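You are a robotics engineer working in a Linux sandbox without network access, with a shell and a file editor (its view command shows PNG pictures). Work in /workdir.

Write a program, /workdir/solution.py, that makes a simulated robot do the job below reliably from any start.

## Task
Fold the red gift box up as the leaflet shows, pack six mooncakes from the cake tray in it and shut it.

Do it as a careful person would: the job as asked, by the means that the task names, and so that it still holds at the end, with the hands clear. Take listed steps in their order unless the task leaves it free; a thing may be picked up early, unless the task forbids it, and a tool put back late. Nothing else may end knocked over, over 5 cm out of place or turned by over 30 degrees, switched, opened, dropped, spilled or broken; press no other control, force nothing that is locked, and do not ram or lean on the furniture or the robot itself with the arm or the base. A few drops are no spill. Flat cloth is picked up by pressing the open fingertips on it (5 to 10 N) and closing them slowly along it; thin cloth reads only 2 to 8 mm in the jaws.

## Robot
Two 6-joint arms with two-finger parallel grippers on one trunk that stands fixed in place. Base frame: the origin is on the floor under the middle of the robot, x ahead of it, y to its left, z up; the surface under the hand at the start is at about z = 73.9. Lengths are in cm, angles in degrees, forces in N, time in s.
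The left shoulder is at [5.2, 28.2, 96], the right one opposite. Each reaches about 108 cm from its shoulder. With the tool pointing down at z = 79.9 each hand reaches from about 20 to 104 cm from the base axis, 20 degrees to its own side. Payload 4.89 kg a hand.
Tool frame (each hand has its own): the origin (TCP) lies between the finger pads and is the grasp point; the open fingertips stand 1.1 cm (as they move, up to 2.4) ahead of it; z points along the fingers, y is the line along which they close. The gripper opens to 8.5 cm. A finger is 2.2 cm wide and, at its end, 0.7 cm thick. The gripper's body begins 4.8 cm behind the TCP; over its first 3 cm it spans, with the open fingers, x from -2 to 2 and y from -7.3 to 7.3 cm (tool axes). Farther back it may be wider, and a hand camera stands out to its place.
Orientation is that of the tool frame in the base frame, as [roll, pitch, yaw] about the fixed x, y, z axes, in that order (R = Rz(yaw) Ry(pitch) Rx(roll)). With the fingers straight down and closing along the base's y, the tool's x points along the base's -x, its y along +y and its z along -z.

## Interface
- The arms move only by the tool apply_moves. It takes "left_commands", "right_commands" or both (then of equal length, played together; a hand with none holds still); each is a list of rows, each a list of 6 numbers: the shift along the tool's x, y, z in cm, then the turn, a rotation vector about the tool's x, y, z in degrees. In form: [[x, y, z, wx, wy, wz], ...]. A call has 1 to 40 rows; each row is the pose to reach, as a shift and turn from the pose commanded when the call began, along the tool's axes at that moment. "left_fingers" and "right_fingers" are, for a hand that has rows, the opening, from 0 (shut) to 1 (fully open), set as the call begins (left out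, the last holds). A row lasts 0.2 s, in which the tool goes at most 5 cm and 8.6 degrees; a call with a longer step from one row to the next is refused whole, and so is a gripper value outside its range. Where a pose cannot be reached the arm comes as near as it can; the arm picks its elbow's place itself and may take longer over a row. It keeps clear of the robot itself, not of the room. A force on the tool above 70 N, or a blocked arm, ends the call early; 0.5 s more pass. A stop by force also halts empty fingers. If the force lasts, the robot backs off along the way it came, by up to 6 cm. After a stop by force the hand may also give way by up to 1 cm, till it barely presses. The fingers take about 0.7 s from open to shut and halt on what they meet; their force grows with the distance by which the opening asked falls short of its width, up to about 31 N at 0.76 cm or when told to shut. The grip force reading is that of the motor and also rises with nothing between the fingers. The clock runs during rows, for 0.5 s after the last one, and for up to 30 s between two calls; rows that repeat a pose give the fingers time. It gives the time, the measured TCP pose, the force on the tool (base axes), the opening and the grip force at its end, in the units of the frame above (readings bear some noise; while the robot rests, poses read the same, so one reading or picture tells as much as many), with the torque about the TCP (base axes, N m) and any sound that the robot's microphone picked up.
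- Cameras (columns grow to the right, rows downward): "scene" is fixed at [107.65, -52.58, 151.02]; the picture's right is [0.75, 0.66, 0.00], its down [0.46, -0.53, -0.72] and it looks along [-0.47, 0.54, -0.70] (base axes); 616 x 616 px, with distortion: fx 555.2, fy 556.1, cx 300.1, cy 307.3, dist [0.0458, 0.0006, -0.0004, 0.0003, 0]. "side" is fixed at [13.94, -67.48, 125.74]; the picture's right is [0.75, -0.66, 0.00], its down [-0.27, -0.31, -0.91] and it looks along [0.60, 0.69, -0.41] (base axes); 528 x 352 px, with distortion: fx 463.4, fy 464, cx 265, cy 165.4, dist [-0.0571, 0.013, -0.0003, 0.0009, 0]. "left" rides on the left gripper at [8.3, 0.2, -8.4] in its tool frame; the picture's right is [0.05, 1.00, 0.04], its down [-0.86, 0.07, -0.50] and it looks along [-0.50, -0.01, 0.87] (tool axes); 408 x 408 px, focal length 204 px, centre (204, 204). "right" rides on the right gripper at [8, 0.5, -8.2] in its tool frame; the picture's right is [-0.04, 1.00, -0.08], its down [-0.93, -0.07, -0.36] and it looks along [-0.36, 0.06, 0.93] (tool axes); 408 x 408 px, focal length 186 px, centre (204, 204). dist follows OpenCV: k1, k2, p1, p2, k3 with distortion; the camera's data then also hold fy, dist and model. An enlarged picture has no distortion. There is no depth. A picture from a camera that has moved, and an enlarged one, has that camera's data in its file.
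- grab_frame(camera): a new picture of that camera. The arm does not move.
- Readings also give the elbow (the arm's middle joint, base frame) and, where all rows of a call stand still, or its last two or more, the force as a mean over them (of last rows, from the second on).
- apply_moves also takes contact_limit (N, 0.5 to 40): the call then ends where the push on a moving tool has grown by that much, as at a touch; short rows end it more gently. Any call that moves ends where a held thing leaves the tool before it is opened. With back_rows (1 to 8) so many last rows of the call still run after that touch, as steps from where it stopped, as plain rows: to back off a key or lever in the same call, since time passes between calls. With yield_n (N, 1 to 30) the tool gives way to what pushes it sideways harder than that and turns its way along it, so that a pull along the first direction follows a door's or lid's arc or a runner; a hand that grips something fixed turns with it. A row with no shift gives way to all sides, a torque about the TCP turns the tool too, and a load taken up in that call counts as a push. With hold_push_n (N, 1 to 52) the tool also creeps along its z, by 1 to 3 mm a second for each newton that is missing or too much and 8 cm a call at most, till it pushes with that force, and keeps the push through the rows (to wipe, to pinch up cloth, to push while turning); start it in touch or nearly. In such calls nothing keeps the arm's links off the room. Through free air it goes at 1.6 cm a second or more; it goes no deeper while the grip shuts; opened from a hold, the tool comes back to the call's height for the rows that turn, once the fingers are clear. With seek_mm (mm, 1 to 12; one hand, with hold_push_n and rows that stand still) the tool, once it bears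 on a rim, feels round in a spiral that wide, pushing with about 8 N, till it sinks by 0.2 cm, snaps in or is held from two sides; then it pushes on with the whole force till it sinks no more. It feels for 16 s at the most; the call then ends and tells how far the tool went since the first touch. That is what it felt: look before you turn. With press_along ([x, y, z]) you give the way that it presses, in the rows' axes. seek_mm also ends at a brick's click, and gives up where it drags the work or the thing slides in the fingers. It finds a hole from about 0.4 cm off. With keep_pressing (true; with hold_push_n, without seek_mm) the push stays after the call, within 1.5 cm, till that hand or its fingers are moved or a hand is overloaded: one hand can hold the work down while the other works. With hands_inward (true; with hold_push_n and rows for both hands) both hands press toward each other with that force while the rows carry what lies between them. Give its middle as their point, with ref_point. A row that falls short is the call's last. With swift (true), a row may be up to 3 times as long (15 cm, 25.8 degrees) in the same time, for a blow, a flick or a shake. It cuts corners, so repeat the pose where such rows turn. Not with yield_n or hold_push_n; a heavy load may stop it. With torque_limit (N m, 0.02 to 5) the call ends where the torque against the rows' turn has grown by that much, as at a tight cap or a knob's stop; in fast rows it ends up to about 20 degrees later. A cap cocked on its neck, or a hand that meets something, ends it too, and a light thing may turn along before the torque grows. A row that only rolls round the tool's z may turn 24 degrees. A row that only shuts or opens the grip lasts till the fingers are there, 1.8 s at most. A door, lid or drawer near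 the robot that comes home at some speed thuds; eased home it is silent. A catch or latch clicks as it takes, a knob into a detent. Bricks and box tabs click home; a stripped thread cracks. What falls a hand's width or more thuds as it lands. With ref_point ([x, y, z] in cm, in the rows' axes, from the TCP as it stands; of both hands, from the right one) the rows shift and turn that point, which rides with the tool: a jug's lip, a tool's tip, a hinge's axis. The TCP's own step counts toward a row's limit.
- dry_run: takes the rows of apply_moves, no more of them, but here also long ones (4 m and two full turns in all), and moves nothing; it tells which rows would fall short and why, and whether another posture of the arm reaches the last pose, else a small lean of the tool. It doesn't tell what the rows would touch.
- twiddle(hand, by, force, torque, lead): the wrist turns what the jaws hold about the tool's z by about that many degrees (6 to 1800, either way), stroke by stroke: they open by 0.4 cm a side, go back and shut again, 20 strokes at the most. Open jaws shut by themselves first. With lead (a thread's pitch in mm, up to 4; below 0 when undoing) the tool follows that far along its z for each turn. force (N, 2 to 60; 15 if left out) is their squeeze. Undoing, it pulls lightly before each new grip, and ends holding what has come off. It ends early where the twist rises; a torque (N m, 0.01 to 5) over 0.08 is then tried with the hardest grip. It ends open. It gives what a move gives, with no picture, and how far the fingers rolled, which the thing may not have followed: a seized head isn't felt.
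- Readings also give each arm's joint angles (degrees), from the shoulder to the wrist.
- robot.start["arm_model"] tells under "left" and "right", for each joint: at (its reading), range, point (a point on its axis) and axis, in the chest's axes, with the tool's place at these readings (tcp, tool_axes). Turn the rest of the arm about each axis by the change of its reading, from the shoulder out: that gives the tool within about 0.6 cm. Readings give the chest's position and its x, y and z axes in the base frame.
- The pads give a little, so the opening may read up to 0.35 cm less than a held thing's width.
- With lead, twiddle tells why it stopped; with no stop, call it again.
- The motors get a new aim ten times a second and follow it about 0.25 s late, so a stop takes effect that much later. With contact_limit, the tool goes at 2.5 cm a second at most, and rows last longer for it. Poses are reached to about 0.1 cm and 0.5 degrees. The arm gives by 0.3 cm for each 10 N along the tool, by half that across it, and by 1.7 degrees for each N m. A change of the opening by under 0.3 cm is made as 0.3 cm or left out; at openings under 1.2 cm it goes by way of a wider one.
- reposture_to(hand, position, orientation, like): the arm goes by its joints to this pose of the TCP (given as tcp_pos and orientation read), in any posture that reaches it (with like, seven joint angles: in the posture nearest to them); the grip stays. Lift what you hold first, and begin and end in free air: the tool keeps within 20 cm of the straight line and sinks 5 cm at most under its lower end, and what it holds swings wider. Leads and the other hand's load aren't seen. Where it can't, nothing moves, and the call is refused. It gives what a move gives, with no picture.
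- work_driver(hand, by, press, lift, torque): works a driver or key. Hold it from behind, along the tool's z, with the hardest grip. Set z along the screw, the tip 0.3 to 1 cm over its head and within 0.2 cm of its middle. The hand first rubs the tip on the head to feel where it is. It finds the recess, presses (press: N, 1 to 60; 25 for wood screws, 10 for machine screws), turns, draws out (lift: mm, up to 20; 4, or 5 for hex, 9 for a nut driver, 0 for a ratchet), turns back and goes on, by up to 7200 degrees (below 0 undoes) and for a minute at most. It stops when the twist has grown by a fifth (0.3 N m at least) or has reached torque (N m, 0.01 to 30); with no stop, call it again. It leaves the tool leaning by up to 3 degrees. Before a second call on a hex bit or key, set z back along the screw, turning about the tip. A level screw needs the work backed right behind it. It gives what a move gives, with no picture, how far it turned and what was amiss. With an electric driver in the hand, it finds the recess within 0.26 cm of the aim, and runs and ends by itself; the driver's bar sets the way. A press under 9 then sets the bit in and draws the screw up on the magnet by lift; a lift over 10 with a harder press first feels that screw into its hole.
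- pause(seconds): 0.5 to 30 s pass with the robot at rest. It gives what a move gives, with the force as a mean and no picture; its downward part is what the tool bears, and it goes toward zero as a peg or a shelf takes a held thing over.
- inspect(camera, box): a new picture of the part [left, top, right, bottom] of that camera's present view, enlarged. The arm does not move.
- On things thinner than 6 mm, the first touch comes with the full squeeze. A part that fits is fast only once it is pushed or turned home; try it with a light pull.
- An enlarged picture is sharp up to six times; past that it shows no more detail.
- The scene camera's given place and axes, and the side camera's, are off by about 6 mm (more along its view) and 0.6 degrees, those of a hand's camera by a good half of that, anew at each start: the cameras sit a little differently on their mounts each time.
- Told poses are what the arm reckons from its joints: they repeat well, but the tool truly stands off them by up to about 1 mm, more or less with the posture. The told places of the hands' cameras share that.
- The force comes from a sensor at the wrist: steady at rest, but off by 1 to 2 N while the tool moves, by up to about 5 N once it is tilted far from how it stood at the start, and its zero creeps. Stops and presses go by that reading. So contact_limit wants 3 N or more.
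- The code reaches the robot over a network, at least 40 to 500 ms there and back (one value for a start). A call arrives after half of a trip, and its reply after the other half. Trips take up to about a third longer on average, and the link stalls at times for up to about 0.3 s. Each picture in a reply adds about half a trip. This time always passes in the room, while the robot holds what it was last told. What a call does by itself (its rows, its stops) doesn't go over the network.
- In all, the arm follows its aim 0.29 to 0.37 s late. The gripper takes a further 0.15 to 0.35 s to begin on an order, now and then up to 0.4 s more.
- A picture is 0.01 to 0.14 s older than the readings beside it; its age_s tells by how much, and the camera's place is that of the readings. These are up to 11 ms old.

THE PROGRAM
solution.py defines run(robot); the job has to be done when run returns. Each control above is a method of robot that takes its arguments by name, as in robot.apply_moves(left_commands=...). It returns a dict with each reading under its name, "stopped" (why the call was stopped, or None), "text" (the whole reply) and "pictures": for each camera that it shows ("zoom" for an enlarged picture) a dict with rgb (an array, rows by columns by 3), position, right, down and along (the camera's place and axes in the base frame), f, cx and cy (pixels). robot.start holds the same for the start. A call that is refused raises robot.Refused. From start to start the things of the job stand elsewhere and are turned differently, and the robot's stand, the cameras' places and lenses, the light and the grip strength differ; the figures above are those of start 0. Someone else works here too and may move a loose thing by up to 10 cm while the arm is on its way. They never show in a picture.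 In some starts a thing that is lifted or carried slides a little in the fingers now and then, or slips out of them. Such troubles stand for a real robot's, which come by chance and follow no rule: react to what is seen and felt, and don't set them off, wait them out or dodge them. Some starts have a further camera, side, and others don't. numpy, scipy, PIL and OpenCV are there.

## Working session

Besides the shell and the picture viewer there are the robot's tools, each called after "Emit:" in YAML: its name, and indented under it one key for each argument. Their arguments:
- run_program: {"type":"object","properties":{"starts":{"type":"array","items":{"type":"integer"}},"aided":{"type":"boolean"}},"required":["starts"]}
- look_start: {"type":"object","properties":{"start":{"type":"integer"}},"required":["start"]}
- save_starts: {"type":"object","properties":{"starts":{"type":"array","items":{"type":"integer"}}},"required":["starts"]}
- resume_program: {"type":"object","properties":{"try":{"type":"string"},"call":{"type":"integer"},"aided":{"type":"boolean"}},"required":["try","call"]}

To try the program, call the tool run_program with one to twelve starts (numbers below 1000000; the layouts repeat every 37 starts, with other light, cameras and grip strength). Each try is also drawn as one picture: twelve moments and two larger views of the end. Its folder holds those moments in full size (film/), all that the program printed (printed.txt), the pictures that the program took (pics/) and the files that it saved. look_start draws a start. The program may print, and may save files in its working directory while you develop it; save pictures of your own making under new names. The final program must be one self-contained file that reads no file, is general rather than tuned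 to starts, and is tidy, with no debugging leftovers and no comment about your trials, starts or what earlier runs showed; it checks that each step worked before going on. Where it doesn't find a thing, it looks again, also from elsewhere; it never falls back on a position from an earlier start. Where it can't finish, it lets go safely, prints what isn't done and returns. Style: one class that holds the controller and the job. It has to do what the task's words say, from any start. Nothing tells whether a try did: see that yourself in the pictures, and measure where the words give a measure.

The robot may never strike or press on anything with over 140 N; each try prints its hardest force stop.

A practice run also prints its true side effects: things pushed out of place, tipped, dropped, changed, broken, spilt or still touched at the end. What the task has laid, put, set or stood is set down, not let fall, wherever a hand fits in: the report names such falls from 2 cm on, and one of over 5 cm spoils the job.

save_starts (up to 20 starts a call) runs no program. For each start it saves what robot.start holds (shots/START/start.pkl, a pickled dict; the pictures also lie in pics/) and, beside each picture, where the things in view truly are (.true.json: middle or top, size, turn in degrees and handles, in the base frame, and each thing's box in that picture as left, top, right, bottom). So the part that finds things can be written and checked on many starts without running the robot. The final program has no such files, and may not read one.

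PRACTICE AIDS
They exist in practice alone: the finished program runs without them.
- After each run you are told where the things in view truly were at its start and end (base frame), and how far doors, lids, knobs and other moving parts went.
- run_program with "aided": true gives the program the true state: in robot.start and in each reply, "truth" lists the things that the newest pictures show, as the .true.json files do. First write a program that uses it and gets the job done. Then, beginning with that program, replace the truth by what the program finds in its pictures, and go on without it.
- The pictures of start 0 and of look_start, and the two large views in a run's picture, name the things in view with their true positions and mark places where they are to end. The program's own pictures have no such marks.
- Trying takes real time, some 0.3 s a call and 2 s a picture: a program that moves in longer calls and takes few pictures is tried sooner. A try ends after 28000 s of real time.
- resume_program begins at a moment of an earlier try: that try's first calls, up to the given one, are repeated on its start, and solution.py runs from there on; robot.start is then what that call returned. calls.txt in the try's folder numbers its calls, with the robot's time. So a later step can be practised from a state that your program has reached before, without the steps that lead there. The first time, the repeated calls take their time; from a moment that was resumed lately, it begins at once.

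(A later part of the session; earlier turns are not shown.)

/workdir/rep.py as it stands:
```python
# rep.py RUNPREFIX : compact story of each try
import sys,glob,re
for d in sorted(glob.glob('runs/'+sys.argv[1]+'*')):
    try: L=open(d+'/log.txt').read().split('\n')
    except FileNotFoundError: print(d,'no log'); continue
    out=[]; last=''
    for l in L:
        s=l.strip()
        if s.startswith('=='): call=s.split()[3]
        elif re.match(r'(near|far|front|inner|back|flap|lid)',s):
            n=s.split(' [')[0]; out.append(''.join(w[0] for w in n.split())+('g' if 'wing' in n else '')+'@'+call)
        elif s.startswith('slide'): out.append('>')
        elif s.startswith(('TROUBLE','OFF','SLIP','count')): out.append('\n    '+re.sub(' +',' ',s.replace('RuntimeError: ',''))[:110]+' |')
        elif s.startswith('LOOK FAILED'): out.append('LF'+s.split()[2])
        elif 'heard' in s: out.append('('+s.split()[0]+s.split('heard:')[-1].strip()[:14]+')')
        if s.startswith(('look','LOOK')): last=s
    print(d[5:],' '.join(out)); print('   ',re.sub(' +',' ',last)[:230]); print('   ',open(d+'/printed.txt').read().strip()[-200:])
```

Emit:
run_program:
  starts: [61,66,64,63,58,68,42,45,59,39]
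  aided: true

```text
start 61: the program ran to its end; ended at 815 s after 494 calls; force stops 0; side effects: none; picture: runs/051_start61/film.png
truly, at the start (base frame, cm): red gift box middle [81.4, 49.2, 73.4], turned -17.0 degrees; mooncake middle [84.0, 10.7, 75.0], turned -85.0 degrees; red gift box inside top [81.4, 49.3, 73.5], turned -17.0 degrees; mooncake middle [77.0, 0.5, 75.0], turned 120.0 degrees; mooncake middle [89.5, -4.0, 75.0], turned 121.0 degrees; mooncake middle [79.3, -5.8, 75.0], turned -28.0 degrees; mooncake middle [76.2, 6.0, 75.0], turned -90.0 degrees; mooncake middle [85.6, 3.7, 75.0], turned -73.0 degrees; red gift box inner wall middle [76.8, 34.4, 73.4], turned to -0.0 degrees (shut 90.0, open 0.0); red gift box left front ear middle [66.8, 43.4, 73.4], turned to -0.0 degrees (shut 90.0, open 0.0); red gift box wall top middle [77.6, 37.1, 73.4], turned to -0.0 degrees (shut 90.0, open 0.0); red gift box front wall middle [78.5, 39.8, 73.4], turned to -0.0 degrees (shut 90.0, open 0.0); red gift box left side middle [69.7, 52.8, 73.4], turned to 0.0 degrees (shut 90.0, open 0.0); red gift box right front ear middle [90.1, 36.1, 73.4], turned to -0.0 degrees (shut 90.0, open 0.0); red gift box right side middle [93.1, 45.5, 73.4], turned to 0.0 degrees (shut 90.0, open 0.0); red gift box left back ear middle [72.7, 62.1, 73.4], turned to 0.0 degrees (shut 90.0, open 0.0)
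truly, at the end (base frame, cm): red gift box middle [76.6, 28.2, 73.4], turned 13.0 degrees; mooncake middle [81.3, 31.9, 74.8], turned 179.0 degrees; red gift box inside top [76.6, 28.3, 73.5], turned 13.0 degrees; mooncake middle [82.6, 26.9, 74.8], turned -87.0 degrees; mooncake middle [76.1, 30.8, 74.8], turned -93.0 degrees; mooncake middle [77.4, 25.7, 74.8], turned -75.0 degrees; mooncake middle [70.8, 29.6, 74.8], turned 118.0 degrees; mooncake middle [72.1, 24.4, 74.8], turned -30.0 degrees; red gift box left back ear middle [68.3, 33.4, 76.0], turned to 90.4 degrees (shut 90.0, open 0.0); red gift box back wall middle [74.9, 35.3, 76.0], turned to 87.7 degrees (shut 90.0, open 0.0); red gift box right back ear middle [81.6, 36.6, 76.0], turned to 90.2 degrees (shut 90.0, open 0.0); red gift box left lid wing middle [67.6, 26.2, 76.8], turned to 90.5 degrees (shut 90.0, open 0.0); red gift box left side middle [67.2, 26.0, 76.0], turned to 89.9 degrees (shut 90.0, open 0.0); red gift box lid middle [76.5, 28.8, 78.8], turned to 90.5 degrees (shut 90.0, open 0.0); cake tray middle [82.4, 1.3, 73.8], turned -160.0 degrees; red gift box right lid wing middle [85.5, 30.5, 76.8], turned to 90.7 degrees (shut 90.0, open 0.0)
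truly, parts that move: red gift box inner wall turns from 90 (shut) to 0 (open) degrees: -0 at the start, -0 to 127.8 on the way, 94.2 at the end; red gift box left front ear turns from 90 (shut) to 0 (open) degrees: -0 at the start, -49.6 to 170 on the way, 89.6 at the end; red gift box wall top turns from 90 (shut) to 0 (open) degrees: -0 at the start, -0 to 88.2 on the way, 85 at the end; red gift box front wall turns from 90 (shut) to 0 (open) degrees: -0 at the start, -0 to 90.5 on the way, 89.5 at the end; red gift box left side turns from 90 (shut) to 0 (open) degrees: 0 at the start, 0 to 157.3 on the way, 89.9 at the end; red gift box right front ear turns from 90 (shut) to 0 (open) degrees: -0 at the start, -35.9 to 170.1 on the way, 89.6 at the end; red gift box right side turns from 90 (shut) to 0 (open) degrees: 0 at the start, 0 to 153.7 on the way, 89.1 at the end; red gift box left back ear turns from 90 (shut) to 0 (open) degrees: 0 at the start, -49.5 to 170.6 on the way, 90.4 at the end
The box is folded, packed with six mooncakes and shut.

start 66: the program ran to its end; ended at 951 s after 501 calls; force stops 0; side effects: none; picture: runs/051_start66/film.png
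truly, at the start (base frame, cm): red gift box middle [67.2, 44.7, 73.5], turned 38.0 degrees; mooncake middle [74.7, 11.2, 75.0], turned -91.0 degrees; red gift box inside top [67.1, 44.8, 73.6], turned 38.0 degrees; mooncake middle [83.5, 14.4, 75.0], turned -66.0 degrees; mooncake middle [79.8, 7.8, 75.0], turned -173.0 degrees; mooncake middle [79.2, 19.7, 75.0], turned 131.0 degrees; mooncake middle [91.9, 9.1, 75.0], turned 136.0 degrees; mooncake middle [86.7, 5.0, 75.0], turned 99.0 degrees; red gift box left side middle [57.6, 37.1, 73.5], turned to 0.0 degrees (shut 90.0, open 0.0); red gift box left back ear middle [51.6, 44.8, 73.5], turned to 0.0 degrees (shut 90.0, open 0.0); cake tray middle [83.3, 11.3, 73.8], turned 59.0 degrees; red gift box left front ear middle [63.7, 29.4, 73.5], turned to -0.0 degrees (shut 90.0, open 0.0); red gift box left lid wing middle [46.2, 53.2, 73.5], turned to 0.0 degrees (shut 90.0, open 0.0); red gift box back wall middle [61.1, 52.4, 73.5], turned to -0.0 degrees (shut 90.0, open 0.0); red gift box front wall middle [73.3, 37.0, 73.5], turned to -0.0 degrees (shut 90.0, open 0.0); red gift box wall top middle [75.0, 34.7, 73.5], turned to -0.0 degrees (shut 90.0, open 0.0)
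truly, at the end (base frame, cm): red gift box middle [66.7, 30.5, 73.5], turned 29.0 degrees; mooncake middle [70.4, 35.3, 74.9], turned 149.0 degrees; red gift box inside top [66.7, 30.6, 73.6], turned 29.0 degrees; mooncake middle [72.9, 30.7, 74.9], turned -88.0 degrees; mooncake middle [65.5, 32.6, 74.9], turned -48.0 degrees; mooncake middle [68.0, 28.1, 74.9], turned -170.0 degrees; mooncake middle [60.7, 30.0, 74.9], turned -151.0 degrees; mooncake middle [63.3, 25.6, 74.9], turned 153.0 degrees; red gift box back wall middle [63.2, 36.9, 76.1], turned to 87.8 degrees (shut 90.0, open 0.0); red gift box left back ear middle [57.4, 33.2, 76.1], turned to 92.2 degrees (shut 90.0, open 0.0); red gift box right back ear middle [69.4, 39.8, 76.1], turned to 92.3 degrees (shut 90.0, open 0.0); red gift box lid middle [66.5, 31.0, 78.9], turned to 90.5 degrees (shut 90.0, open 0.0); red gift box left lid wing middle [58.6, 26.2, 76.9], turned to 91.2 degrees (shut 90.0, open 0.0); red gift box left side middle [58.3, 25.9, 76.1], turned to 89.4 degrees (shut 90.0, open 0.0); red gift box right lid wing middle [74.7, 35.0, 76.9], turned to 91.6 degrees (shut 90.0, open 0.0); red gift box right side middle [75.2, 35.1, 76.1], turned to 89.5 degrees (shut 90.0, open 0.0)
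truly, parts that move: red gift box left side turns from 90 (shut) to 0 (open) degrees: 0 at the start, 0 to 157.6 on the way, 89.4 at the end; red gift box left back ear turns from 90 (shut) to 0 (open) degrees: 0 at the start, -50.4 to 171.4 on the way, 92.2 at the end; red gift box left front ear turns from 90 (shut) to 0 (open) degrees: -0 at the start, -50.4 to 171 on the way, 89.6 at the end; red gift box left lid wing turns from 90 (shut) to 0 (open) degrees: 0 at the start, -0.1 to 172 on the way, 91.2 at the end; red gift box back wall turns from 90 (shut) to 0 (open) degrees: -0 at the start, -0.8 to 90.5 on the way, 87.8 at the end; red gift box front wall turns from 90 (shut) to 0 (open) degrees: -0 at the start, -0 to 90.5 on the way, 89.5 at the end; red gift box wall top turns from 90 (shut) to 0 (open) degrees: -0 at the start, -0 to 102 on the way, 92.8 at the end; red gift box right side turns from 90 (shut) to 0 (open) degrees: -0 at the start, -0 to 155.4 on the way, 89.5 at the end
The box is folded, packed with six mooncakes and shut.

start 64: the program ran to its end; ended at 811 s after 486 calls; force stops 0; side effects: none; picture: runs/051_start64/film.png
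truly, at the start (base frame, cm): red gift box middle [78.5, 28.4, 74.0], turned -10.0 degrees; mooncake middle [87.3, 6.6, 75.6], turned 112.0 degrees; red gift box inside top [78.5, 28.5, 74.1], turned -10.0 degrees; mooncake middle [93.2, 6.8, 75.6], turned 86.0 degrees; mooncake middle [88.1, -2.6, 75.6], turned -84.0 degrees; mooncake middle [96.4, 2.0, 75.6], turned -61.0 degrees; mooncake middle [82.3, -1.9, 75.6], turned 69.0 degrees; mooncake middle [81.1, 4.3, 75.6], turned 61.0 degrees; red gift box left back ear middle [68.3, 40.2, 74.0], turned to 0.0 degrees (shut 90.0, open 0.0); red gift box left side middle [66.5, 30.6, 74.0], turned to 0.0 degrees (shut 90.0, open 0.0); red gift box back wall middle [80.2, 38.1, 74.0], turned to -0.0 degrees (shut 90.0, open 0.0); red gift box left lid wing middle [70.9, 49.7, 74.0], turned to 0.0 degrees (shut 90.0, open 0.0); red gift box lid middle [82.0, 47.3, 74.0], turned to 0.0 degrees (shut 90.0, open 0.0); red gift box left front ear middle [64.7, 20.9, 74.0], turned to -0.0 degrees (shut 90.0, open 0.0); red gift box front wall middle [76.7, 18.7, 74.0], turned to -0.0 degrees (shut 90.0, open 0.0); red gift box wall top middle [76.2, 15.9, 74.0], turned to -0.0 degrees (shut 90.0, open 0.0)
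truly, at the end (base frame, cm): red gift box middle [73.7, 18.5, 74.0], turned 20.0 degrees; mooncake middle [77.8, 22.8, 75.4], turned 20.0 degrees; red gift box inside top [73.7, 18.6, 74.1], turned 20.0 degrees; mooncake middle [79.4, 17.6, 75.4], turned 91.0 degrees; mooncake middle [72.5, 21.9, 75.4], turned -40.0 degrees; mooncake middle [74.4, 16.0, 75.4], turned -2.0 degrees; mooncake middle [67.5, 19.0, 75.4], turned 117.0 degrees; mooncake middle [69.4, 14.0, 75.4], turned 75.0 degrees; red gift box left back ear middle [64.9, 22.7, 76.6], turned to 91.2 degrees (shut 90.0, open 0.0); red gift box back wall middle [71.2, 25.4, 76.7], turned to 87.8 degrees (shut 90.0, open 0.0); red gift box right back ear middle [77.7, 27.4, 76.6], turned to 91.3 degrees (shut 90.0, open 0.0); red gift box lid middle [73.5, 19.1, 79.4], turned to 90.6 degrees (shut 90.0, open 0.0); red gift box left lid wing middle [65.0, 15.5, 77.4], turned to 90.7 degrees (shut 90.0, open 0.0); red gift box left side middle [64.7, 15.2, 76.7], turned to 89.5 degrees (shut 90.0, open 0.0); red gift box left front ear middle [69.8, 9.7, 76.7], turned to 89.6 degrees (shut 90.0, open 0.0); red gift box right lid wing middle [82.3, 21.8, 77.4], turned to 90.9 degrees (shut 90.0, open 0.0)
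truly, parts that move: red gift box left back ear turns from 90 (shut) to 0 (open) degrees: 0 at the start, -44.9 to 170.7 on the way, 91.2 at the end; red gift box left side turns from 90 (shut) to 0 (open) degrees: 0 at the start, 0 to 156.1 on the way, 89.5 at the end; red gift box back wall turns from 90 (shut) to 0 (open) degrees: -0 at the start, -0.3 to 90.5 on the way, 87.8 at the end; red gift box left lid wing turns from 90 (shut) to 0 (open) degrees: 0 at the start, -0.2 to 172 on the way, 90.7 at the end; red gift box lid turns from 90 (shut) to 0 (open) degrees: 0 at the start, -0.3 to 90.6 on the way, 90.6 at the end; red gift box left front ear turns from 90 (shut) to 0 (open) degrees: -0 at the start, -45 to 171 on the way, 89.6 at the end; red gift box front wall turns from 90 (shut) to 0 (open) degrees: -0 at the start, -0 to 90.6 on the way, 89.5 at the end; red gift box wall top turns from 90 (shut) to 0 (open) degrees: -0 at the start, -0 to 102 on the way, 91.4 at the end
The box is folded, packed with six mooncakes and shut.

start 63: the program ran to its end; ended at 883 s after 464 calls; force stops 0; side effects: none; picture: runs/051_start63/film.png
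truly, at the start (base frame, cm): red gift box middle [66.8, 18.0, 74.6], turned 13.0 degrees; mooncake middle [75.0, -5.9, 76.2], turned 161.0 degrees; red gift box inside top [66.7, 18.1, 74.7], turned 13.0 degrees; mooncake middle [80.5, -13.5, 76.2], turned 52.0 degrees; mooncake middle [74.1, -12.3, 76.2], turned -101.0 degrees; mooncake middle [71.0, -19.1, 76.2], turned 71.0 degrees; mooncake middle [80.6, -6.7, 76.2], turned -165.0 degrees; mooncake middle [78.1, -20.2, 76.2], turned 30.0 degrees; red gift box back wall middle [64.6, 27.5, 74.6], turned to -0.0 degrees (shut 90.0, open 0.0); red gift box lid middle [62.5, 36.8, 74.6], turned to 0.0 degrees (shut 90.0, open 0.0); red gift box right back ear middle [76.5, 30.2, 74.6], turned to 0.0 degrees (shut 90.0, open 0.0); red gift box right lid wing middle [73.4, 39.6, 74.6], turned to 0.0 degrees (shut 90.0, open 0.0); red gift box left back ear middle [52.7, 24.7, 74.6], turned to 0.0 degrees (shut 90.0, open 0.0); red gift box left lid wing middle [51.4, 34.6, 74.6], turned to 0.0 degrees (shut 90.0, open 0.0); red gift box lid flap middle [60.4, 45.6, 74.6], turned to 0.0 degrees (shut 90.0, open 0.0); red gift box right side middle [78.7, 20.7, 74.6], turned to 0.0 degrees (shut 90.0, open 0.0)
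truly, at the end (base frame, cm): red gift box middle [62.8, 17.9, 74.6], turned 14.0 degrees; mooncake middle [67.4, 21.7, 76.0], turned 174.0 degrees; red gift box inside top [62.8, 18.1, 74.7], turned 14.0 degrees; mooncake middle [68.5, 16.8, 76.0], turned -167.0 degrees; mooncake middle [62.0, 20.4, 76.0], turned -103.0 degrees; mooncake middle [63.3, 15.5, 76.0], turned 50.0 degrees; mooncake middle [56.8, 19.2, 76.0], turned 70.0 degrees; mooncake middle [58.1, 14.2, 76.0], turned 28.0 degrees; red gift box left back ear middle [54.6, 23.0, 77.2], turned to 91.5 degrees (shut 90.0, open 0.0); red gift box back wall middle [61.1, 25.1, 77.2], turned to 87.9 degrees (shut 90.0, open 0.0); red gift box right back ear middle [67.9, 26.3, 77.2], turned to 91.5 degrees (shut 90.0, open 0.0); red gift box left lid wing middle [53.9, 16.0, 77.8], turned to 91.5 degrees (shut 90.0, open 0.0); red gift box left side middle [53.5, 15.7, 77.2], turned to 89.4 degrees (shut 90.0, open 0.0); red gift box lid middle [62.7, 18.5, 79.8], turned to 91.9 degrees (shut 90.0, open 0.0); cake tray middle [76.3, -14.0, 75.0], turned -11.0 degrees; red gift box left front ear middle [58.0, 9.6, 77.2], turned to 89.6 degrees (shut 90.0, open 0.0)
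truly, parts that move: red gift box back wall turns from 90 (shut) to 0 (open) degrees: -0 at the start, -0.1 to 90.5 on the way, 87.9 at the end; red gift box lid turns from 90 (shut) to 0 (open) degrees: 0 at the start, -0.2 to 91.9 on the way, 91.9 at the end; red gift box right back ear turns from 90 (shut) to 0 (open) degrees: 0 at the start, -39.5 to 169.3 on the way, 91.5 at the end; red gift box right lid wing turns from 90 (shut) to 0 (open) degrees: 0 at the start, 0 to 172 on the way, 91.5 at the end; red gift box left back ear turns from 90 (shut) to 0 (open) degrees: 0 at the start, -49.1 to 170 on the way, 91.5 at the end; red gift box left lid wing turns from 90 (shut) to 0 (open) degrees: 0 at the start, 0 to 172 on the way, 91.5 at the end; red gift box lid flap turns from 90 (shut) to 0 (open) degrees: 0 at the start, 0 to 157.9 on the way, 87.9 at the end; red gift box right side turns from 90 (shut) to 0 (open) degrees: 0 at the start, 0 to 154.8 on the way, 89.4 at the end
The box is folded, packed with six mooncakes and shut.

start 58: the program ran to its end; ended at 857 s after 540 calls; force stops 0; side effects: none; picture: runs/051_start58/film.png
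truly, at the start (base frame, cm): red gift box middle [77.7, 7.1, 74.9], turned -12.0 degrees; mooncake middle [76.0, -25.9, 76.7], turned -86.0 degrees; red gift box inside top [77.7, 7.2, 75.0], turned -12.0 degrees; mooncake middle [76.8, -10.2, 76.8], turned -152.0 degrees; mooncake middle [83.2, -23.9, 76.7], turned 30.0 degrees; mooncake middle [70.5, -14.0, 76.8], turned 17.0 degrees; mooncake middle [78.8, -18.8, 76.8], turned -83.0 degrees; mooncake middle [71.2, -20.5, 76.7], turned 16.0 degrees; red gift box left side middle [65.7, 9.5, 74.9], turned to -0.0 degrees (shut 90.0, open 0.0); red gift box left back ear middle [67.7, 19.1, 74.9], turned to 0.0 degrees (shut 90.0, open 0.0); red gift box left front ear middle [63.8, -0.2, 74.9], turned to -0.0 degrees (shut 90.0, open 0.0); cake tray middle [76.1, -19.0, 75.5], turned -158.0 degrees; red gift box left lid wing middle [70.6, 28.5, 74.9], turned to 0.0 degrees (shut 90.0, open 0.0); red gift box back wall middle [79.7, 16.7, 74.9], turned to -0.0 degrees (shut 90.0, open 0.0); red gift box inner wall middle [74.6, -8.1, 74.9], turned to -0.0 degrees (shut 90.0, open 0.0); red gift box front wall middle [75.7, -2.6, 74.9], turned to -0.0 degrees (shut 90.0, open 0.0)
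truly, at the end (base frame, cm): red gift box middle [75.6, 15.2, 74.9], turned 19.0 degrees; mooncake middle [79.7, 19.7, 76.4], turned -148.0 degrees; red gift box inside top [75.5, 15.3, 75.0], turned 19.0 degrees; mooncake middle [81.6, 14.5, 76.4], turned 19.0 degrees; mooncake middle [74.7, 17.5, 76.4], turned -80.0 degrees; mooncake middle [76.5, 12.8, 76.4], turned 19.0 degrees; mooncake middle [69.5, 15.6, 76.4], turned 33.0 degrees; mooncake middle [71.5, 10.9, 76.4], turned -83.0 degrees; cake tray middle [76.4, -18.7, 75.3], turned -159.0 degrees; red gift box left back ear middle [66.9, 19.2, 77.5], turned to 97.3 degrees (shut 90.0, open 0.0); red gift box back wall middle [73.2, 22.1, 77.5], turned to 88.3 degrees (shut 90.0, open 0.0); red gift box right back ear middle [79.8, 23.9, 77.5], turned to 92.6 degrees (shut 90.0, open 0.0); red gift box lid middle [75.4, 15.7, 80.4], turned to 89.7 degrees (shut 90.0, open 0.0); red gift box left lid wing middle [66.8, 12.3, 78.4], turned to 90.4 degrees (shut 90.0, open 0.0); red gift box left side middle [66.5, 12.1, 77.5], turned to 89.7 degrees (shut 90.0, open 0.0); red gift box left front ear middle [71.5, 6.4, 77.5], turned to 89.6 degrees (shut 90.0, open 0.0)
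truly, parts that move: red gift box left side turns from 90 (shut) to 0 (open) degrees: -0 at the start, -0 to 157.2 on the way, 89.7 at the end; red gift box left back ear turns from 90 (shut) to 0 (open) degrees: 0 at the start, -48.5 to 170.1 on the way, 97.3 at the end; red gift box left front ear turns from 90 (shut) to 0 (open) degrees: -0 at the start, -48.6 to 172 on the way, 89.6 at the end; red gift box left lid wing turns from 90 (shut) to 0 (open) degrees: 0 at the start, 0 to 172 on the way, 90.4 at the end; red gift box back wall turns from 90 (shut) to 0 (open) degrees: -0 at the start, -0.2 to 90.6 on the way, 88.3 at the end; red gift box inner wall turns from 90 (shut) to 0 (open) degrees: -0 at the start, -0 to 127.5 on the way, 88.1 at the end; red gift box front wall turns from 90 (shut) to 0 (open) degrees: -0 at the start, -0.2 to 90.5 on the way, 89.5 at the end; red gift box right side turns from 90 (shut) to 0 (open) degrees: 0 at the start, 0 to 153.8 on the way, 89.5 at the end
The box is folded, packed with six mooncakes and shut.

start 68: the program ran to its end; ended at 875 s after 471 calls; force stops 0; side effects: none; picture: runs/051_start68/film.png
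truly, at the start (base frame, cm): red gift box middle [78.4, 26.9, 74.5], turned 30.0 degrees; mooncake middle [77.7, -18.8, 76.1], turned -163.0 degrees; red gift box inside top [78.4, 27.0, 74.6], turned 30.0 degrees; mooncake middle [70.6, -18.5, 76.1], turned 157.0 degrees; mooncake middle [80.0, -11.8, 76.1], turned -94.0 degrees; mooncake middle [84.7, -20.4, 76.1], turned 129.0 degrees; mooncake middle [86.5, -13.5, 76.1], turned -42.0 degrees; mooncake middle [72.6, -13.2, 76.1], turned -63.0 degrees; red gift box left side middle [67.8, 20.9, 74.5], turned to 0.0 degrees (shut 90.0, open 0.0); red gift box left back ear middle [63.0, 29.4, 74.5], turned to 0.0 degrees (shut 90.0, open 0.0); red gift box left front ear middle [72.8, 12.3, 74.5], turned to -0.0 degrees (shut 90.0, open 0.0); red gift box left lid wing middle [58.9, 38.4, 74.5], turned to 0.0 degrees (shut 90.0, open 0.0); cake tray middle [79.3, -16.2, 74.9], turned 90.0 degrees; red gift box back wall middle [73.5, 35.5, 74.5], turned to -0.0 degrees (shut 90.0, open 0.0); red gift box front wall middle [83.3, 18.4, 74.5], turned to -0.0 degrees (shut 90.0, open 0.0); red gift box wall top middle [84.7, 16.0, 74.5], turned to -0.0 degrees (shut 90.0, open 0.0)
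truly, at the end (base frame, cm): red gift box middle [65.8, 20.6, 74.5], turned 11.0 degrees; mooncake middle [70.4, 24.1, 75.9], turned -67.0 degrees; red gift box inside top [65.7, 20.8, 74.6], turned 11.0 degrees; mooncake middle [71.6, 19.1, 75.9], turned -98.0 degrees; mooncake middle [65.4, 22.9, 75.9], turned 154.0 degrees; mooncake middle [66.3, 18.1, 75.9], turned -47.0 degrees; mooncake middle [60.0, 22.0, 75.9], turned -168.0 degrees; mooncake middle [61.4, 17.0, 75.9], turned 126.0 degrees; red gift box left back ear middle [57.7, 26.1, 77.1], turned to 91.6 degrees (shut 90.0, open 0.0); red gift box back wall middle [64.4, 27.8, 77.1], turned to 87.7 degrees (shut 90.0, open 0.0); red gift box left lid wing middle [56.7, 19.0, 78.0], turned to 91.4 degrees (shut 90.0, open 0.0); red gift box left side middle [56.3, 18.9, 77.1], turned to 89.6 degrees (shut 90.0, open 0.0); red gift box right back ear middle [71.2, 28.7, 77.1], turned to 91.5 degrees (shut 90.0, open 0.0); red gift box lid middle [65.6, 21.2, 80.0], turned to 89.7 degrees (shut 90.0, open 0.0); cake tray middle [79.3, -16.2, 74.9], turned 90.0 degrees; red gift box right lid wing middle [74.8, 22.5, 78.0], turned to 91.5 degrees (shut 90.0, open 0.0)
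truly, parts that move: red gift box left side turns from 90 (shut) to 0 (open) degrees: 0 at the start, 0 to 158.3 on the way, 89.6 at the end; red gift box left back ear turns from 90 (shut) to 0 (open) degrees: 0 at the start, -53 to 171.1 on the way, 91.6 at the end; red gift box left front ear turns from 90 (shut) to 0 (open) degrees: -0 at the start, -53.1 to 170.1 on the way, 89.6 at the end; red gift box left lid wing turns from 90 (shut) to 0 (open) degrees: 0 at the start, 0 to 172 on the way, 91.4 at the end; red gift box back wall turns from 90 (shut) to 0 (open) degrees: -0 at the start, -0.2 to 90.5 on the way, 87.7 at the end; red gift box front wall turns from 90 (shut) to 0 (open) degrees: -0 at the start, -0 to 90.5 on the way, 89.5 at the end; red gift box wall top turns from 90 (shut) to 0 (open) degrees: -0 at the start, -0 to 101.8 on the way, 93.9 at the end; red gift box right side turns from 90 (shut) to 0 (open) degrees: 0 at the start, 0 to 154.8 on the way, 89.6 at the end
The box is folded, packed with six mooncakes and shut.

start 42: the program ran to its end; ended at 1537 s after 802 calls; force stops 0; side effects: none; picture: runs/051_start42/film.png
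truly, at the start (base frame, cm): red gift box middle [80.3, 32.7, 73.5], turned 56.0 degrees; mooncake middle [80.0, -4.1, 75.1], turned -104.0 degrees; red gift box inside top [80.2, 32.8, 73.6], turned 56.0 degrees; mooncake middle [95.8, -7.9, 75.1], turned -27.0 degrees; mooncake middle [89.4, -9.4, 75.1], turned 49.0 degrees; mooncake middle [83.0, -9.5, 75.1], turned 160.0 degrees; mooncake middle [94.0, -1.7, 75.1], turned 123.0 degrees; mooncake middle [87.9, -2.3, 75.1], turned -134.0 degrees; red gift box left lid wing middle [57.7, 34.3, 73.5], turned to 0.0 degrees (shut 90.0, open 0.0); red gift box left back ear middle [65.4, 28.0, 73.5], turned to 0.0 degrees (shut 90.0, open 0.0); red gift box lid middle [64.3, 43.4, 73.5], turned to -0.0 degrees (shut 90.0, open 0.0); red gift box back wall middle [72.1, 38.2, 73.5], turned to -0.0 degrees (shut 90.0, open 0.0); red gift box left side middle [73.5, 22.6, 73.5], turned to 0.0 degrees (shut 90.0, open 0.0); red gift box lid flap middle [56.8, 48.4, 73.5], turned to -0.0 degrees (shut 90.0, open 0.0); red gift box right lid wing middle [70.2, 53.0, 73.5], turned to 0.0 degrees (shut 90.0, open 0.0); red gift box right back ear middle [79.0, 48.3, 73.5], turned to 0.0 degrees (shut 90.0, open 0.0)
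truly, at the end (base frame, cm): red gift box middle [77.3, 14.6, 73.5], turned -3.0 degrees; mooncake middle [82.6, 16.9, 74.9], turned -60.0 degrees; red gift box inside top [77.3, 14.8, 73.6], turned -3.0 degrees; mooncake middle [82.4, 11.7, 74.9], turned -45.0 degrees; mooncake middle [77.5, 17.0, 74.9], turned 132.0 degrees; mooncake middle [77.1, 12.0, 74.9], turned 156.0 degrees; mooncake middle [71.8, 17.2, 74.9], turned -138.0 degrees; mooncake middle [71.8, 12.1, 74.9], turned 46.0 degrees; red gift box left back ear middle [70.9, 21.8, 76.1], turned to 92.9 degrees (shut 90.0, open 0.0); red gift box back wall middle [77.7, 21.9, 76.1], turned to 88.0 degrees (shut 90.0, open 0.0); red gift box left lid wing middle [68.2, 15.3, 76.7], turned to 91.8 degrees (shut 90.0, open 0.0); red gift box left side middle [67.7, 15.2, 76.1], turned to 89.5 degrees (shut 90.0, open 0.0); red gift box lid middle [77.3, 15.2, 78.7], turned to 92.3 degrees (shut 90.0, open 0.0); red gift box left front ear middle [70.2, 8.0, 76.1], turned to 89.6 degrees (shut 90.0, open 0.0); red gift box right back ear middle [84.5, 21.1, 76.1], turned to 92.9 degrees (shut 90.0, open 0.0); red gift box wall top middle [76.9, 7.6, 78.7], turned to 90.9 degrees (shut 90.0, open 0.0)
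truly, parts that move: red gift box left lid wing turns from 90 (shut) to 0 (open) degrees: 0 at the start, 0 to 172 on the way, 91.8 at the end; red gift box left back ear turns from 90 (shut) to 0 (open) degrees: 0 at the start, -44.5 to 172 on the way, 92.9 at the end; red gift box lid turns from 90 (shut) to 0 (open) degrees: -0 at the start, -0.6 to 92.3 on the way, 92.3 at the end; red gift box back wall turns from 90 (shut) to 0 (open) degrees: -0 at the start, -0.4 to 90.5 on the way, 88 at the end; red gift box left side turns from 90 (shut) to 0 (open) degrees: 0 at the start, -0.3 to 156 on the way, 89.5 at the end; red gift box lid flap turns from 90 (shut) to 0 (open) degrees: -0 at the start, -0 to 158.3 on the way, 87.6 at the end; red gift box right lid wing turns from 90 (shut) to 0 (open) degrees: 0 at the start, 0 to 172 on the way, 92.1 at the end; red gift box right back ear turns from 90 (shut) to 0 (open) degrees: 0 at the start, -41.6 to 170.5 on the way, 92.9 at the end
The box is folded, packed with six mooncakes and shut.

start 45: the program ran to its end; ended at 813 s after 465 calls; force stops 0; side effects: none; picture: runs/051_start45/film.png
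truly, at the start (base frame, cm): red gift box middle [66.8, 36.0, 73.8], turned 38.0 degrees; mooncake middle [74.1, 3.1, 75.4], turned 17.0 degrees; red gift box inside top [66.8, 36.1, 73.9], turned 38.0 degrees; mooncake middle [70.8, -5.1, 75.4], turned 92.0 degrees; mooncake middle [66.9, 7.2, 75.4], turned 125.0 degrees; mooncake middle [77.7, -5.4, 75.4], turned 113.0 degrees; mooncake middle [73.2, 11.0, 75.4], turned -46.0 degrees; mooncake middle [67.9, 0.6, 75.4], turned 102.0 degrees; red gift box back wall middle [60.8, 43.8, 73.8], turned to -0.0 degrees (shut 90.0, open 0.0); red gift box left back ear middle [51.2, 36.2, 73.8], turned to 0.0 degrees (shut 90.0, open 0.0); red gift box left side middle [57.2, 28.5, 73.8], turned to 0.0 degrees (shut 90.0, open 0.0); red gift box lid middle [55.0, 51.2, 73.8], turned to -0.0 degrees (shut 90.0, open 0.0); red gift box left lid wing middle [45.9, 44.6, 73.8], turned to 0.0 degrees (shut 90.0, open 0.0); red gift box front wall middle [72.9, 28.3, 73.8], turned to -0.0 degrees (shut 90.0, open 0.0); red gift box left front ear middle [63.3, 20.7, 73.8], turned to -0.0 degrees (shut 90.0, open 0.0); red gift box right back ear middle [70.5, 51.2, 73.8], turned to 0.0 degrees (shut 90.0, open 0.0)
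truly, at the end (base frame, cm): red gift box middle [66.8, 25.5, 73.8], turned 31.0 degrees; mooncake middle [70.1, 30.6, 75.2], turned -29.0 degrees; red gift box inside top [66.7, 25.6, 73.9], turned 31.0 degrees; mooncake middle [72.8, 26.1, 75.2], turned 125.0 degrees; mooncake middle [65.5, 27.8, 75.2], turned 33.0 degrees; mooncake middle [68.1, 23.3, 75.2], turned 103.0 degrees; mooncake middle [60.9, 25.0, 75.2], turned 92.0 degrees; mooncake middle [63.5, 20.6, 75.2], turned 113.0 degrees; red gift box back wall middle [63.1, 31.8, 76.4], turned to 87.7 degrees (shut 90.0, open 0.0); red gift box left back ear middle [57.3, 28.0, 76.4], turned to 90.5 degrees (shut 90.0, open 0.0); red gift box right back ear middle [69.2, 35.0, 76.4], turned to 90.5 degrees (shut 90.0, open 0.0); red gift box lid middle [66.5, 26.0, 79.3], turned to 89.9 degrees (shut 90.0, open 0.0); red gift box left lid wing middle [58.8, 21.0, 77.3], turned to 91.1 degrees (shut 90.0, open 0.0); red gift box left side middle [58.5, 20.6, 76.4], turned to 89.3 degrees (shut 90.0, open 0.0); red gift box right lid wing middle [74.6, 30.3, 77.3], turned to 91.0 degrees (shut 90.0, open 0.0); cake tray middle [71.6, 1.7, 74.2], turned -164.0 degrees
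truly, parts that move: red gift box back wall turns from 90 (shut) to 0 (open) degrees: -0 at the start, -0.3 to 90.5 on the way, 87.7 at the end; red gift box left back ear turns from 90 (shut) to 0 (open) degrees: 0 at the start, -51.3 to 169.8 on the way, 90.5 at the end; red gift box left side turns from 90 (shut) to 0 (open) degrees: 0 at the start, 0 to 157.7 on the way, 89.3 at the end; red gift box lid turns from 90 (shut) to 0 (open) degrees: -0 at the start, -0.4 to 89.9 on the way, 89.9 at the end; red gift box left lid wing turns from 90 (shut) to 0 (open) degrees: 0 at the start, -0.1 to 172 on the way, 91.1 at the end; red gift box front wall turns from 90 (shut) to 0 (open) degrees: -0 at the start, -0 to 90.6 on the way, 89.5 at the end; red gift box left front ear turns from 90 (shut) to 0 (open) degrees: -0 at the start, -51.3 to 170.9 on the way, 89.6 at the end; red gift box right back ear turns from 90 (shut) to 0 (open) degrees: 0 at the start, -39.5 to 170.1 on the way, 90.5 at the end
The box is folded, packed with six mooncakes and shut.

start 59: the program ran to its end; ended at 736 s after 400 calls; force stops 0; side effects: none; picture: runs/051_start59/film.png
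truly, at the start (base frame, cm): red gift box middle [66.2, 22.6, 74.4], turned 13.0 degrees; mooncake middle [69.5, -8.2, 76.1], turned 137.0 degrees; red gift box inside top [66.2, 22.7, 74.5], turned 13.0 degrees; mooncake middle [71.6, -0.7, 76.1], turned 52.0 degrees; mooncake middle [79.6, -14.9, 76.1], turned -122.0 degrees; mooncake middle [78.5, -2.1, 76.1], turned 148.0 degrees; mooncake middle [70.9, -14.8, 76.1], turned 78.0 degrees; mooncake middle [77.7, -8.3, 76.1], turned -94.0 degrees; red gift box back wall middle [64.0, 32.2, 74.4], turned to -0.0 degrees (shut 90.0, open 0.0); red gift box left side middle [54.3, 19.9, 74.4], turned to -0.0 degrees (shut 90.0, open 0.0); red gift box left back ear middle [52.1, 29.4, 74.4], turned to 0.0 degrees (shut 90.0, open 0.0); red gift box front wall middle [68.4, 13.1, 74.4], turned to -0.0 degrees (shut 90.0, open 0.0); red gift box left front ear middle [56.6, 10.2, 74.4], turned to -0.0 degrees (shut 90.0, open 0.0); red gift box right side middle [78.1, 25.4, 74.4], turned to 0.0 degrees (shut 90.0, open 0.0); red gift box lid middle [61.8, 41.4, 74.4], turned to 0.0 degrees (shut 90.0, open 0.0); red gift box wall top middle [69.1, 10.3, 74.4], turned to -0.0 degrees (shut 90.0, open 0.0)
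truly, at the end (base frame, cm): red gift box middle [62.0, 26.4, 74.4], turned 14.0 degrees; mooncake middle [66.5, 30.2, 75.9], turned 50.0 degrees; red gift box inside top [62.0, 26.5, 74.5], turned 14.0 degrees; mooncake middle [67.9, 25.0, 75.9], turned 147.0 degrees; mooncake middle [61.5, 29.0, 75.9], turned 135.0 degrees; mooncake middle [62.8, 23.8, 75.9], turned -96.0 degrees; mooncake middle [56.2, 27.6, 75.9], turned 76.0 degrees; mooncake middle [57.4, 22.5, 75.9], turned -123.0 degrees; red gift box left back ear middle [53.8, 31.5, 77.0], turned to 91.2 degrees (shut 90.0, open 0.0); red gift box back wall middle [60.3, 33.5, 77.1], turned to 87.7 degrees (shut 90.0, open 0.0); red gift box right back ear middle [67.0, 34.7, 77.0], turned to 91.2 degrees (shut 90.0, open 0.0); red gift box left lid wing middle [53.1, 24.4, 77.9], turned to 91.4 degrees (shut 90.0, open 0.0); red gift box left side middle [52.7, 24.1, 77.1], turned to 89.7 degrees (shut 90.0, open 0.0); red gift box lid middle [61.9, 27.0, 79.9], turned to 90.2 degrees (shut 90.0, open 0.0); cake tray middle [74.9, -8.9, 74.9], turned 5.0 degrees; red gift box right lid wing middle [71.0, 28.7, 77.9], turned to 91.1 degrees (shut 90.0, open 0.0)
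truly, parts that move: red gift box back wall turns from 90 (shut) to 0 (open) degrees: -0 at the start, -0.1 to 90.5 on the way, 87.7 at the end; red gift box left side turns from 90 (shut) to 0 (open) degrees: -0 at the start, -0 to 156.9 on the way, 89.7 at the end; red gift box left back ear turns from 90 (shut) to 0 (open) degrees: 0 at the start, -48.2 to 170.9 on the way, 91.2 at the end; red gift box front wall turns from 90 (shut) to 0 (open) degrees: -0 at the start, -0 to 90.5 on the way, 89.5 at the end; red gift box left front ear turns from 90 (shut) to 0 (open) degrees: -0 at the start, -48.3 to 170.4 on the way, 89.6 at the end; red gift box right side turns from 90 (shut) to 0 (open) degrees: 0 at the start, 0 to 155.6 on the way, 89.7 at the end; red gift box lid turns from 90 (shut) to 0 (open) degrees: 0 at the start, -0.6 to 90.2 on the way, 90.2 at the end; red gift box wall top turns from 90 (shut) to 0 (open) degrees: -0 at the start, -0 to 102.2 on the way, 94.7 at the end
The box is folded, packed with six mooncakes and shut.

start 39: the program ran to its end; ended at 771 s after 460 calls; force stops 0; side effects: none; picture: runs/051_start39/film.png
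truly, at the start (base frame, cm): red gift box middle [84.1, 27.7, 74.5], turned 30.0 degrees; mooncake middle [86.5, 0.0, 76.1], turned 180.0 degrees; red gift box inside top [84.1, 27.8, 74.6], turned 30.0 degrees; mooncake middle [90.5, -5.2, 76.1], turned 9.0 degrees; mooncake middle [75.0, -10.5, 76.1], turned 158.0 degrees; mooncake middle [84.8, -8.2, 76.1], turned 117.0 degrees; mooncake middle [81.2, -4.0, 76.1], turned -179.0 degrees; mooncake middle [80.7, -13.9, 76.1], turned 73.0 degrees; red gift box left lid wing middle [64.5, 38.9, 74.5], turned to 0.0 degrees (shut 90.0, open 0.0); red gift box left back ear middle [68.7, 30.0, 74.5], turned to 0.0 degrees (shut 90.0, open 0.0); red gift box lid middle [74.4, 44.3, 74.5], turned to 0.0 degrees (shut 90.0, open 0.0); red gift box back wall middle [79.2, 36.2, 74.5], turned to -0.0 degrees (shut 90.0, open 0.0); red gift box lid flap middle [69.8, 52.1, 74.5], turned to 0.0 degrees (shut 90.0, open 0.0); red gift box left side middle [73.6, 21.5, 74.5], turned to 0.0 degrees (shut 90.0, open 0.0); cake tray middle [82.3, -7.3, 74.9], turned -49.0 degrees; red gift box right lid wing middle [83.9, 50.3, 74.5], turned to 0.0 degrees (shut 90.0, open 0.0)
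truly, at the end (base frame, cm): red gift box middle [72.9, 17.4, 74.5], turned 8.0 degrees; mooncake middle [77.8, 20.9, 75.9], turned 3.0 degrees; red gift box inside top [72.9, 17.6, 74.6], turned 8.0 degrees; mooncake middle [78.6, 15.7, 75.9], turned 173.0 degrees; mooncake middle [72.5, 20.0, 75.9], turned 145.0 degrees; mooncake middle [73.1, 14.9, 75.9], turned 151.0 degrees; mooncake middle [67.2, 19.2, 75.9], turned 111.0 degrees; mooncake middle [67.9, 14.0, 75.9], turned 67.0 degrees; red gift box left back ear middle [65.1, 23.3, 77.1], turned to 91.2 degrees (shut 90.0, open 0.0); red gift box back wall middle [71.8, 24.7, 77.2], turned to 87.7 degrees (shut 90.0, open 0.0); red gift box left lid wing middle [63.8, 16.2, 77.9], turned to 90.7 degrees (shut 90.0, open 0.0); red gift box left side middle [63.4, 16.0, 77.2], turned to 89.7 degrees (shut 90.0, open 0.0); red gift box right back ear middle [78.7, 25.3, 77.1], turned to 91.1 degrees (shut 90.0, open 0.0); red gift box lid middle [72.8, 18.0, 79.9], turned to 90.6 degrees (shut 90.0, open 0.0); cake tray middle [82.3, -7.3, 74.9], turned -49.0 degrees; red gift box left front ear middle [67.3, 9.5, 77.1], turned to 89.6 degrees (shut 90.0, open 0.0)
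truly, parts that move: red gift box left lid wing turns from 90 (shut) to 0 (open) degrees: 0 at the start, 0 to 172 on the way, 90.7 at the end; red gift box left back ear turns from 90 (shut) to 0 (open) degrees: 0 at the start, -54.2 to 170.5 on the way, 91.2 at the end; red gift box lid turns from 90 (shut) to 0 (open) degrees: 0 at the start, -0.6 to 90.6 on the way, 90.6 at the end; red gift box back wall turns from 90 (shut) to 0 (open) degrees: -0 at the start, -0.2 to 90.5 on the way, 87.7 at the end; red gift box lid flap turns from 90 (shut) to 0 (open) degrees: 0 at the start, 0 to 159 on the way, 89 at the end; red gift box left side turns from 90 (shut) to 0 (open) degrees: 0 at the start, 0 to 157.3 on the way, 89.7 at the end; red gift box right lid wing turns from 90 (shut) to 0 (open) degrees: 0 at the start, 0 to 172 on the way, 90.7 at the end; red gift box front wall turns from 90 (shut) to 0 (open) degrees: -0 at the start, -0 to 90.5 on the way, 89.5 at the end
The box is folded, packed with six mooncakes and shut.
```

```bash
cd /workdir && python rep.py 051 | grep -v "The box is folded" | sed -E 's/ [nf][fb]e@[0-9]+//g' | cut -c1-260
```

```text
051_start39 > ns@16 fs@45 > fw@138 iw@153 (174click, click) nwg@181 fwg@197 f@213 bw@229 > l@245 LF289 LF289 l@293 
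    SLIP? cake gone 297 | l@297 l@328 l@354 l@378 l@402 LF437 LF437 
    count: empty 0 astray [] | l@441
    look 459 [72.97 17.44 8.5 ] err [0.07 0.04 0.5 ] 197/220 189/207 112/149 bw=88/88 l=90/91 f=90/89
051_start42 fs@16 > ns@32 fw@125 iw@140 (161click, click) f@168 > nwg@184 fwg@213 bw@229 l@245 
    TROUBLE 302 the jaws found no cake | l@307 
    TROUBLE 363 the jaws found no cake | > l@380 
    TROUBLE 449 the jaws found no cake | l@454 
    TROUBLE 464 the fingers met something beside a cake | l@481 l@540 > LF584 LF584 l@580 l@646 l@692 l@732 
    count: empty 0 astray [] | l@783
    look 801 [77.36 14.75 -3.12] err [ 0.06 0.15 -0.12] 229/234 192/216 98/104 bw=91/88 l=88/92 f=92/88
051_start45 fs@16 > ns@32 fw@125 iw@140 (161click, click) > nwg@168 fwg@197 f@213 bw@229 l@245 l@286 l@316 
    SLIP? cake gone 320 | l@320 l@357 l@381 l@411 
    count: empty 0 astray [] | l@446
    look 464 [66.77 25.58 30.57] err [-0.03 0.08 -0.43] 170/177 197/234 34/52 bw=89/88 l=88/90 f=92/90
051_start58 > ns@16 fs@64 fw@144 
    TROUBLE 159 the front wall did not stay folded | fw@164 
    TROUBLE 179 the front wall did not stay folded | > fw@196 iw@224 (249click, click) nwg@256 fwg@272 f@288 bw@304 > l@320 l@364 l@400 l@430 l@466 l@490 
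    count: empty 0 astray [] | l@521
    look 539 [75.57 15.28 19.58] err [-0.03 0.08 0.58] 192/194 156/175 42/54 bw=89/88 l=88/90 f=91/90
051_start59 fs@16 > ns@32 fw@125 iw@140 (160click, click) nwg@167 fwg@183 f@199 bw@215 l@231 l@260 l@280 l@312 l@332 l@356 
    count: empty 0 astray [] | l@381
    look 399 [62. 26.47 13.62] err [-0. 0.07 -0.38] 188/193 177/233 15/21 bw=88/88 l=90/90 f=91/89
051_start61 > ns@16 fs@45 > > fw@138 iw@166 (189click, click) > nwg@196 fwg@225 f@241 > bw@257 l@286 l@317 l@362 l@386 l@418 l@444 
    count: empty 0 astray [] | l@475
    look 493 [76.67 28.34 12.89] err [ 0.07 0.14 -0.11] 161/180 156/192 74/103 bw=87/88 l=91/90 f=92/89
051_start63 ns@16 fs@32 > fw@125 iw@140 (161click, click) nwg@168 fwg@184 f@200 bw@216 l@232 l@267 l@305 l@337 
    SLIP? cake gone 341 | l@341 l@374 l@410 
    count: empty 0 astray [] | l@445
    look 463 [62.87 18.04 14.05] err [0.07 0.14 0.05] 117/148 177/190 98/103 bw=87/88 l=90/92 f=93/88
051_start64 ns@16 > fs@32 fw@125 iw@140 (161click, click) > nwg@168 fwg@197 f@213 bw@229 l@245 l@284 l@312 l@340 
    SLIP | 
    count: empty 3 astray [array([73.09, 16.5 , 0.15])] | l@371 l@399 l@430 
    count: empty 0 astray [] | l@467
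    look 485 [73.54 18.56 19.66] err [-0.16 0.06 -0.34] 144/161 166/198 96/139 bw=85/88 l=93/91 f=92/89
051_start66 fs@16 > ns@32 fw@125 > iw@140 (173click, click) fwg@180 f@196 > nwg@212 bw@241 > l@257 l@315 l@351 l@379 l@407 l@445 
    SLIP | 
    count: empty 0 astray [] | l@482
    look 500 [66.65 30.62 28.75] err [-0.05 0.12 -0.25] 179/192 187/194 89/110 bw=88/88 l=90/90 f=92/89
051_start68 fs@16 > ns@32 fw@125 iw@140 (160click, click) nwg@167 fwg@183 f@199 bw@215 l@231 l@264 l@309 l@341 l@379 l@415 
    count: empty 0 astray [] | l@452
    look 470 [65.74 20.7 10.8 ] err [-0.06 0.1 -0.2 ] 178/189 153/181 22/34 bw=88/88 l=89/90 f=90/90
```

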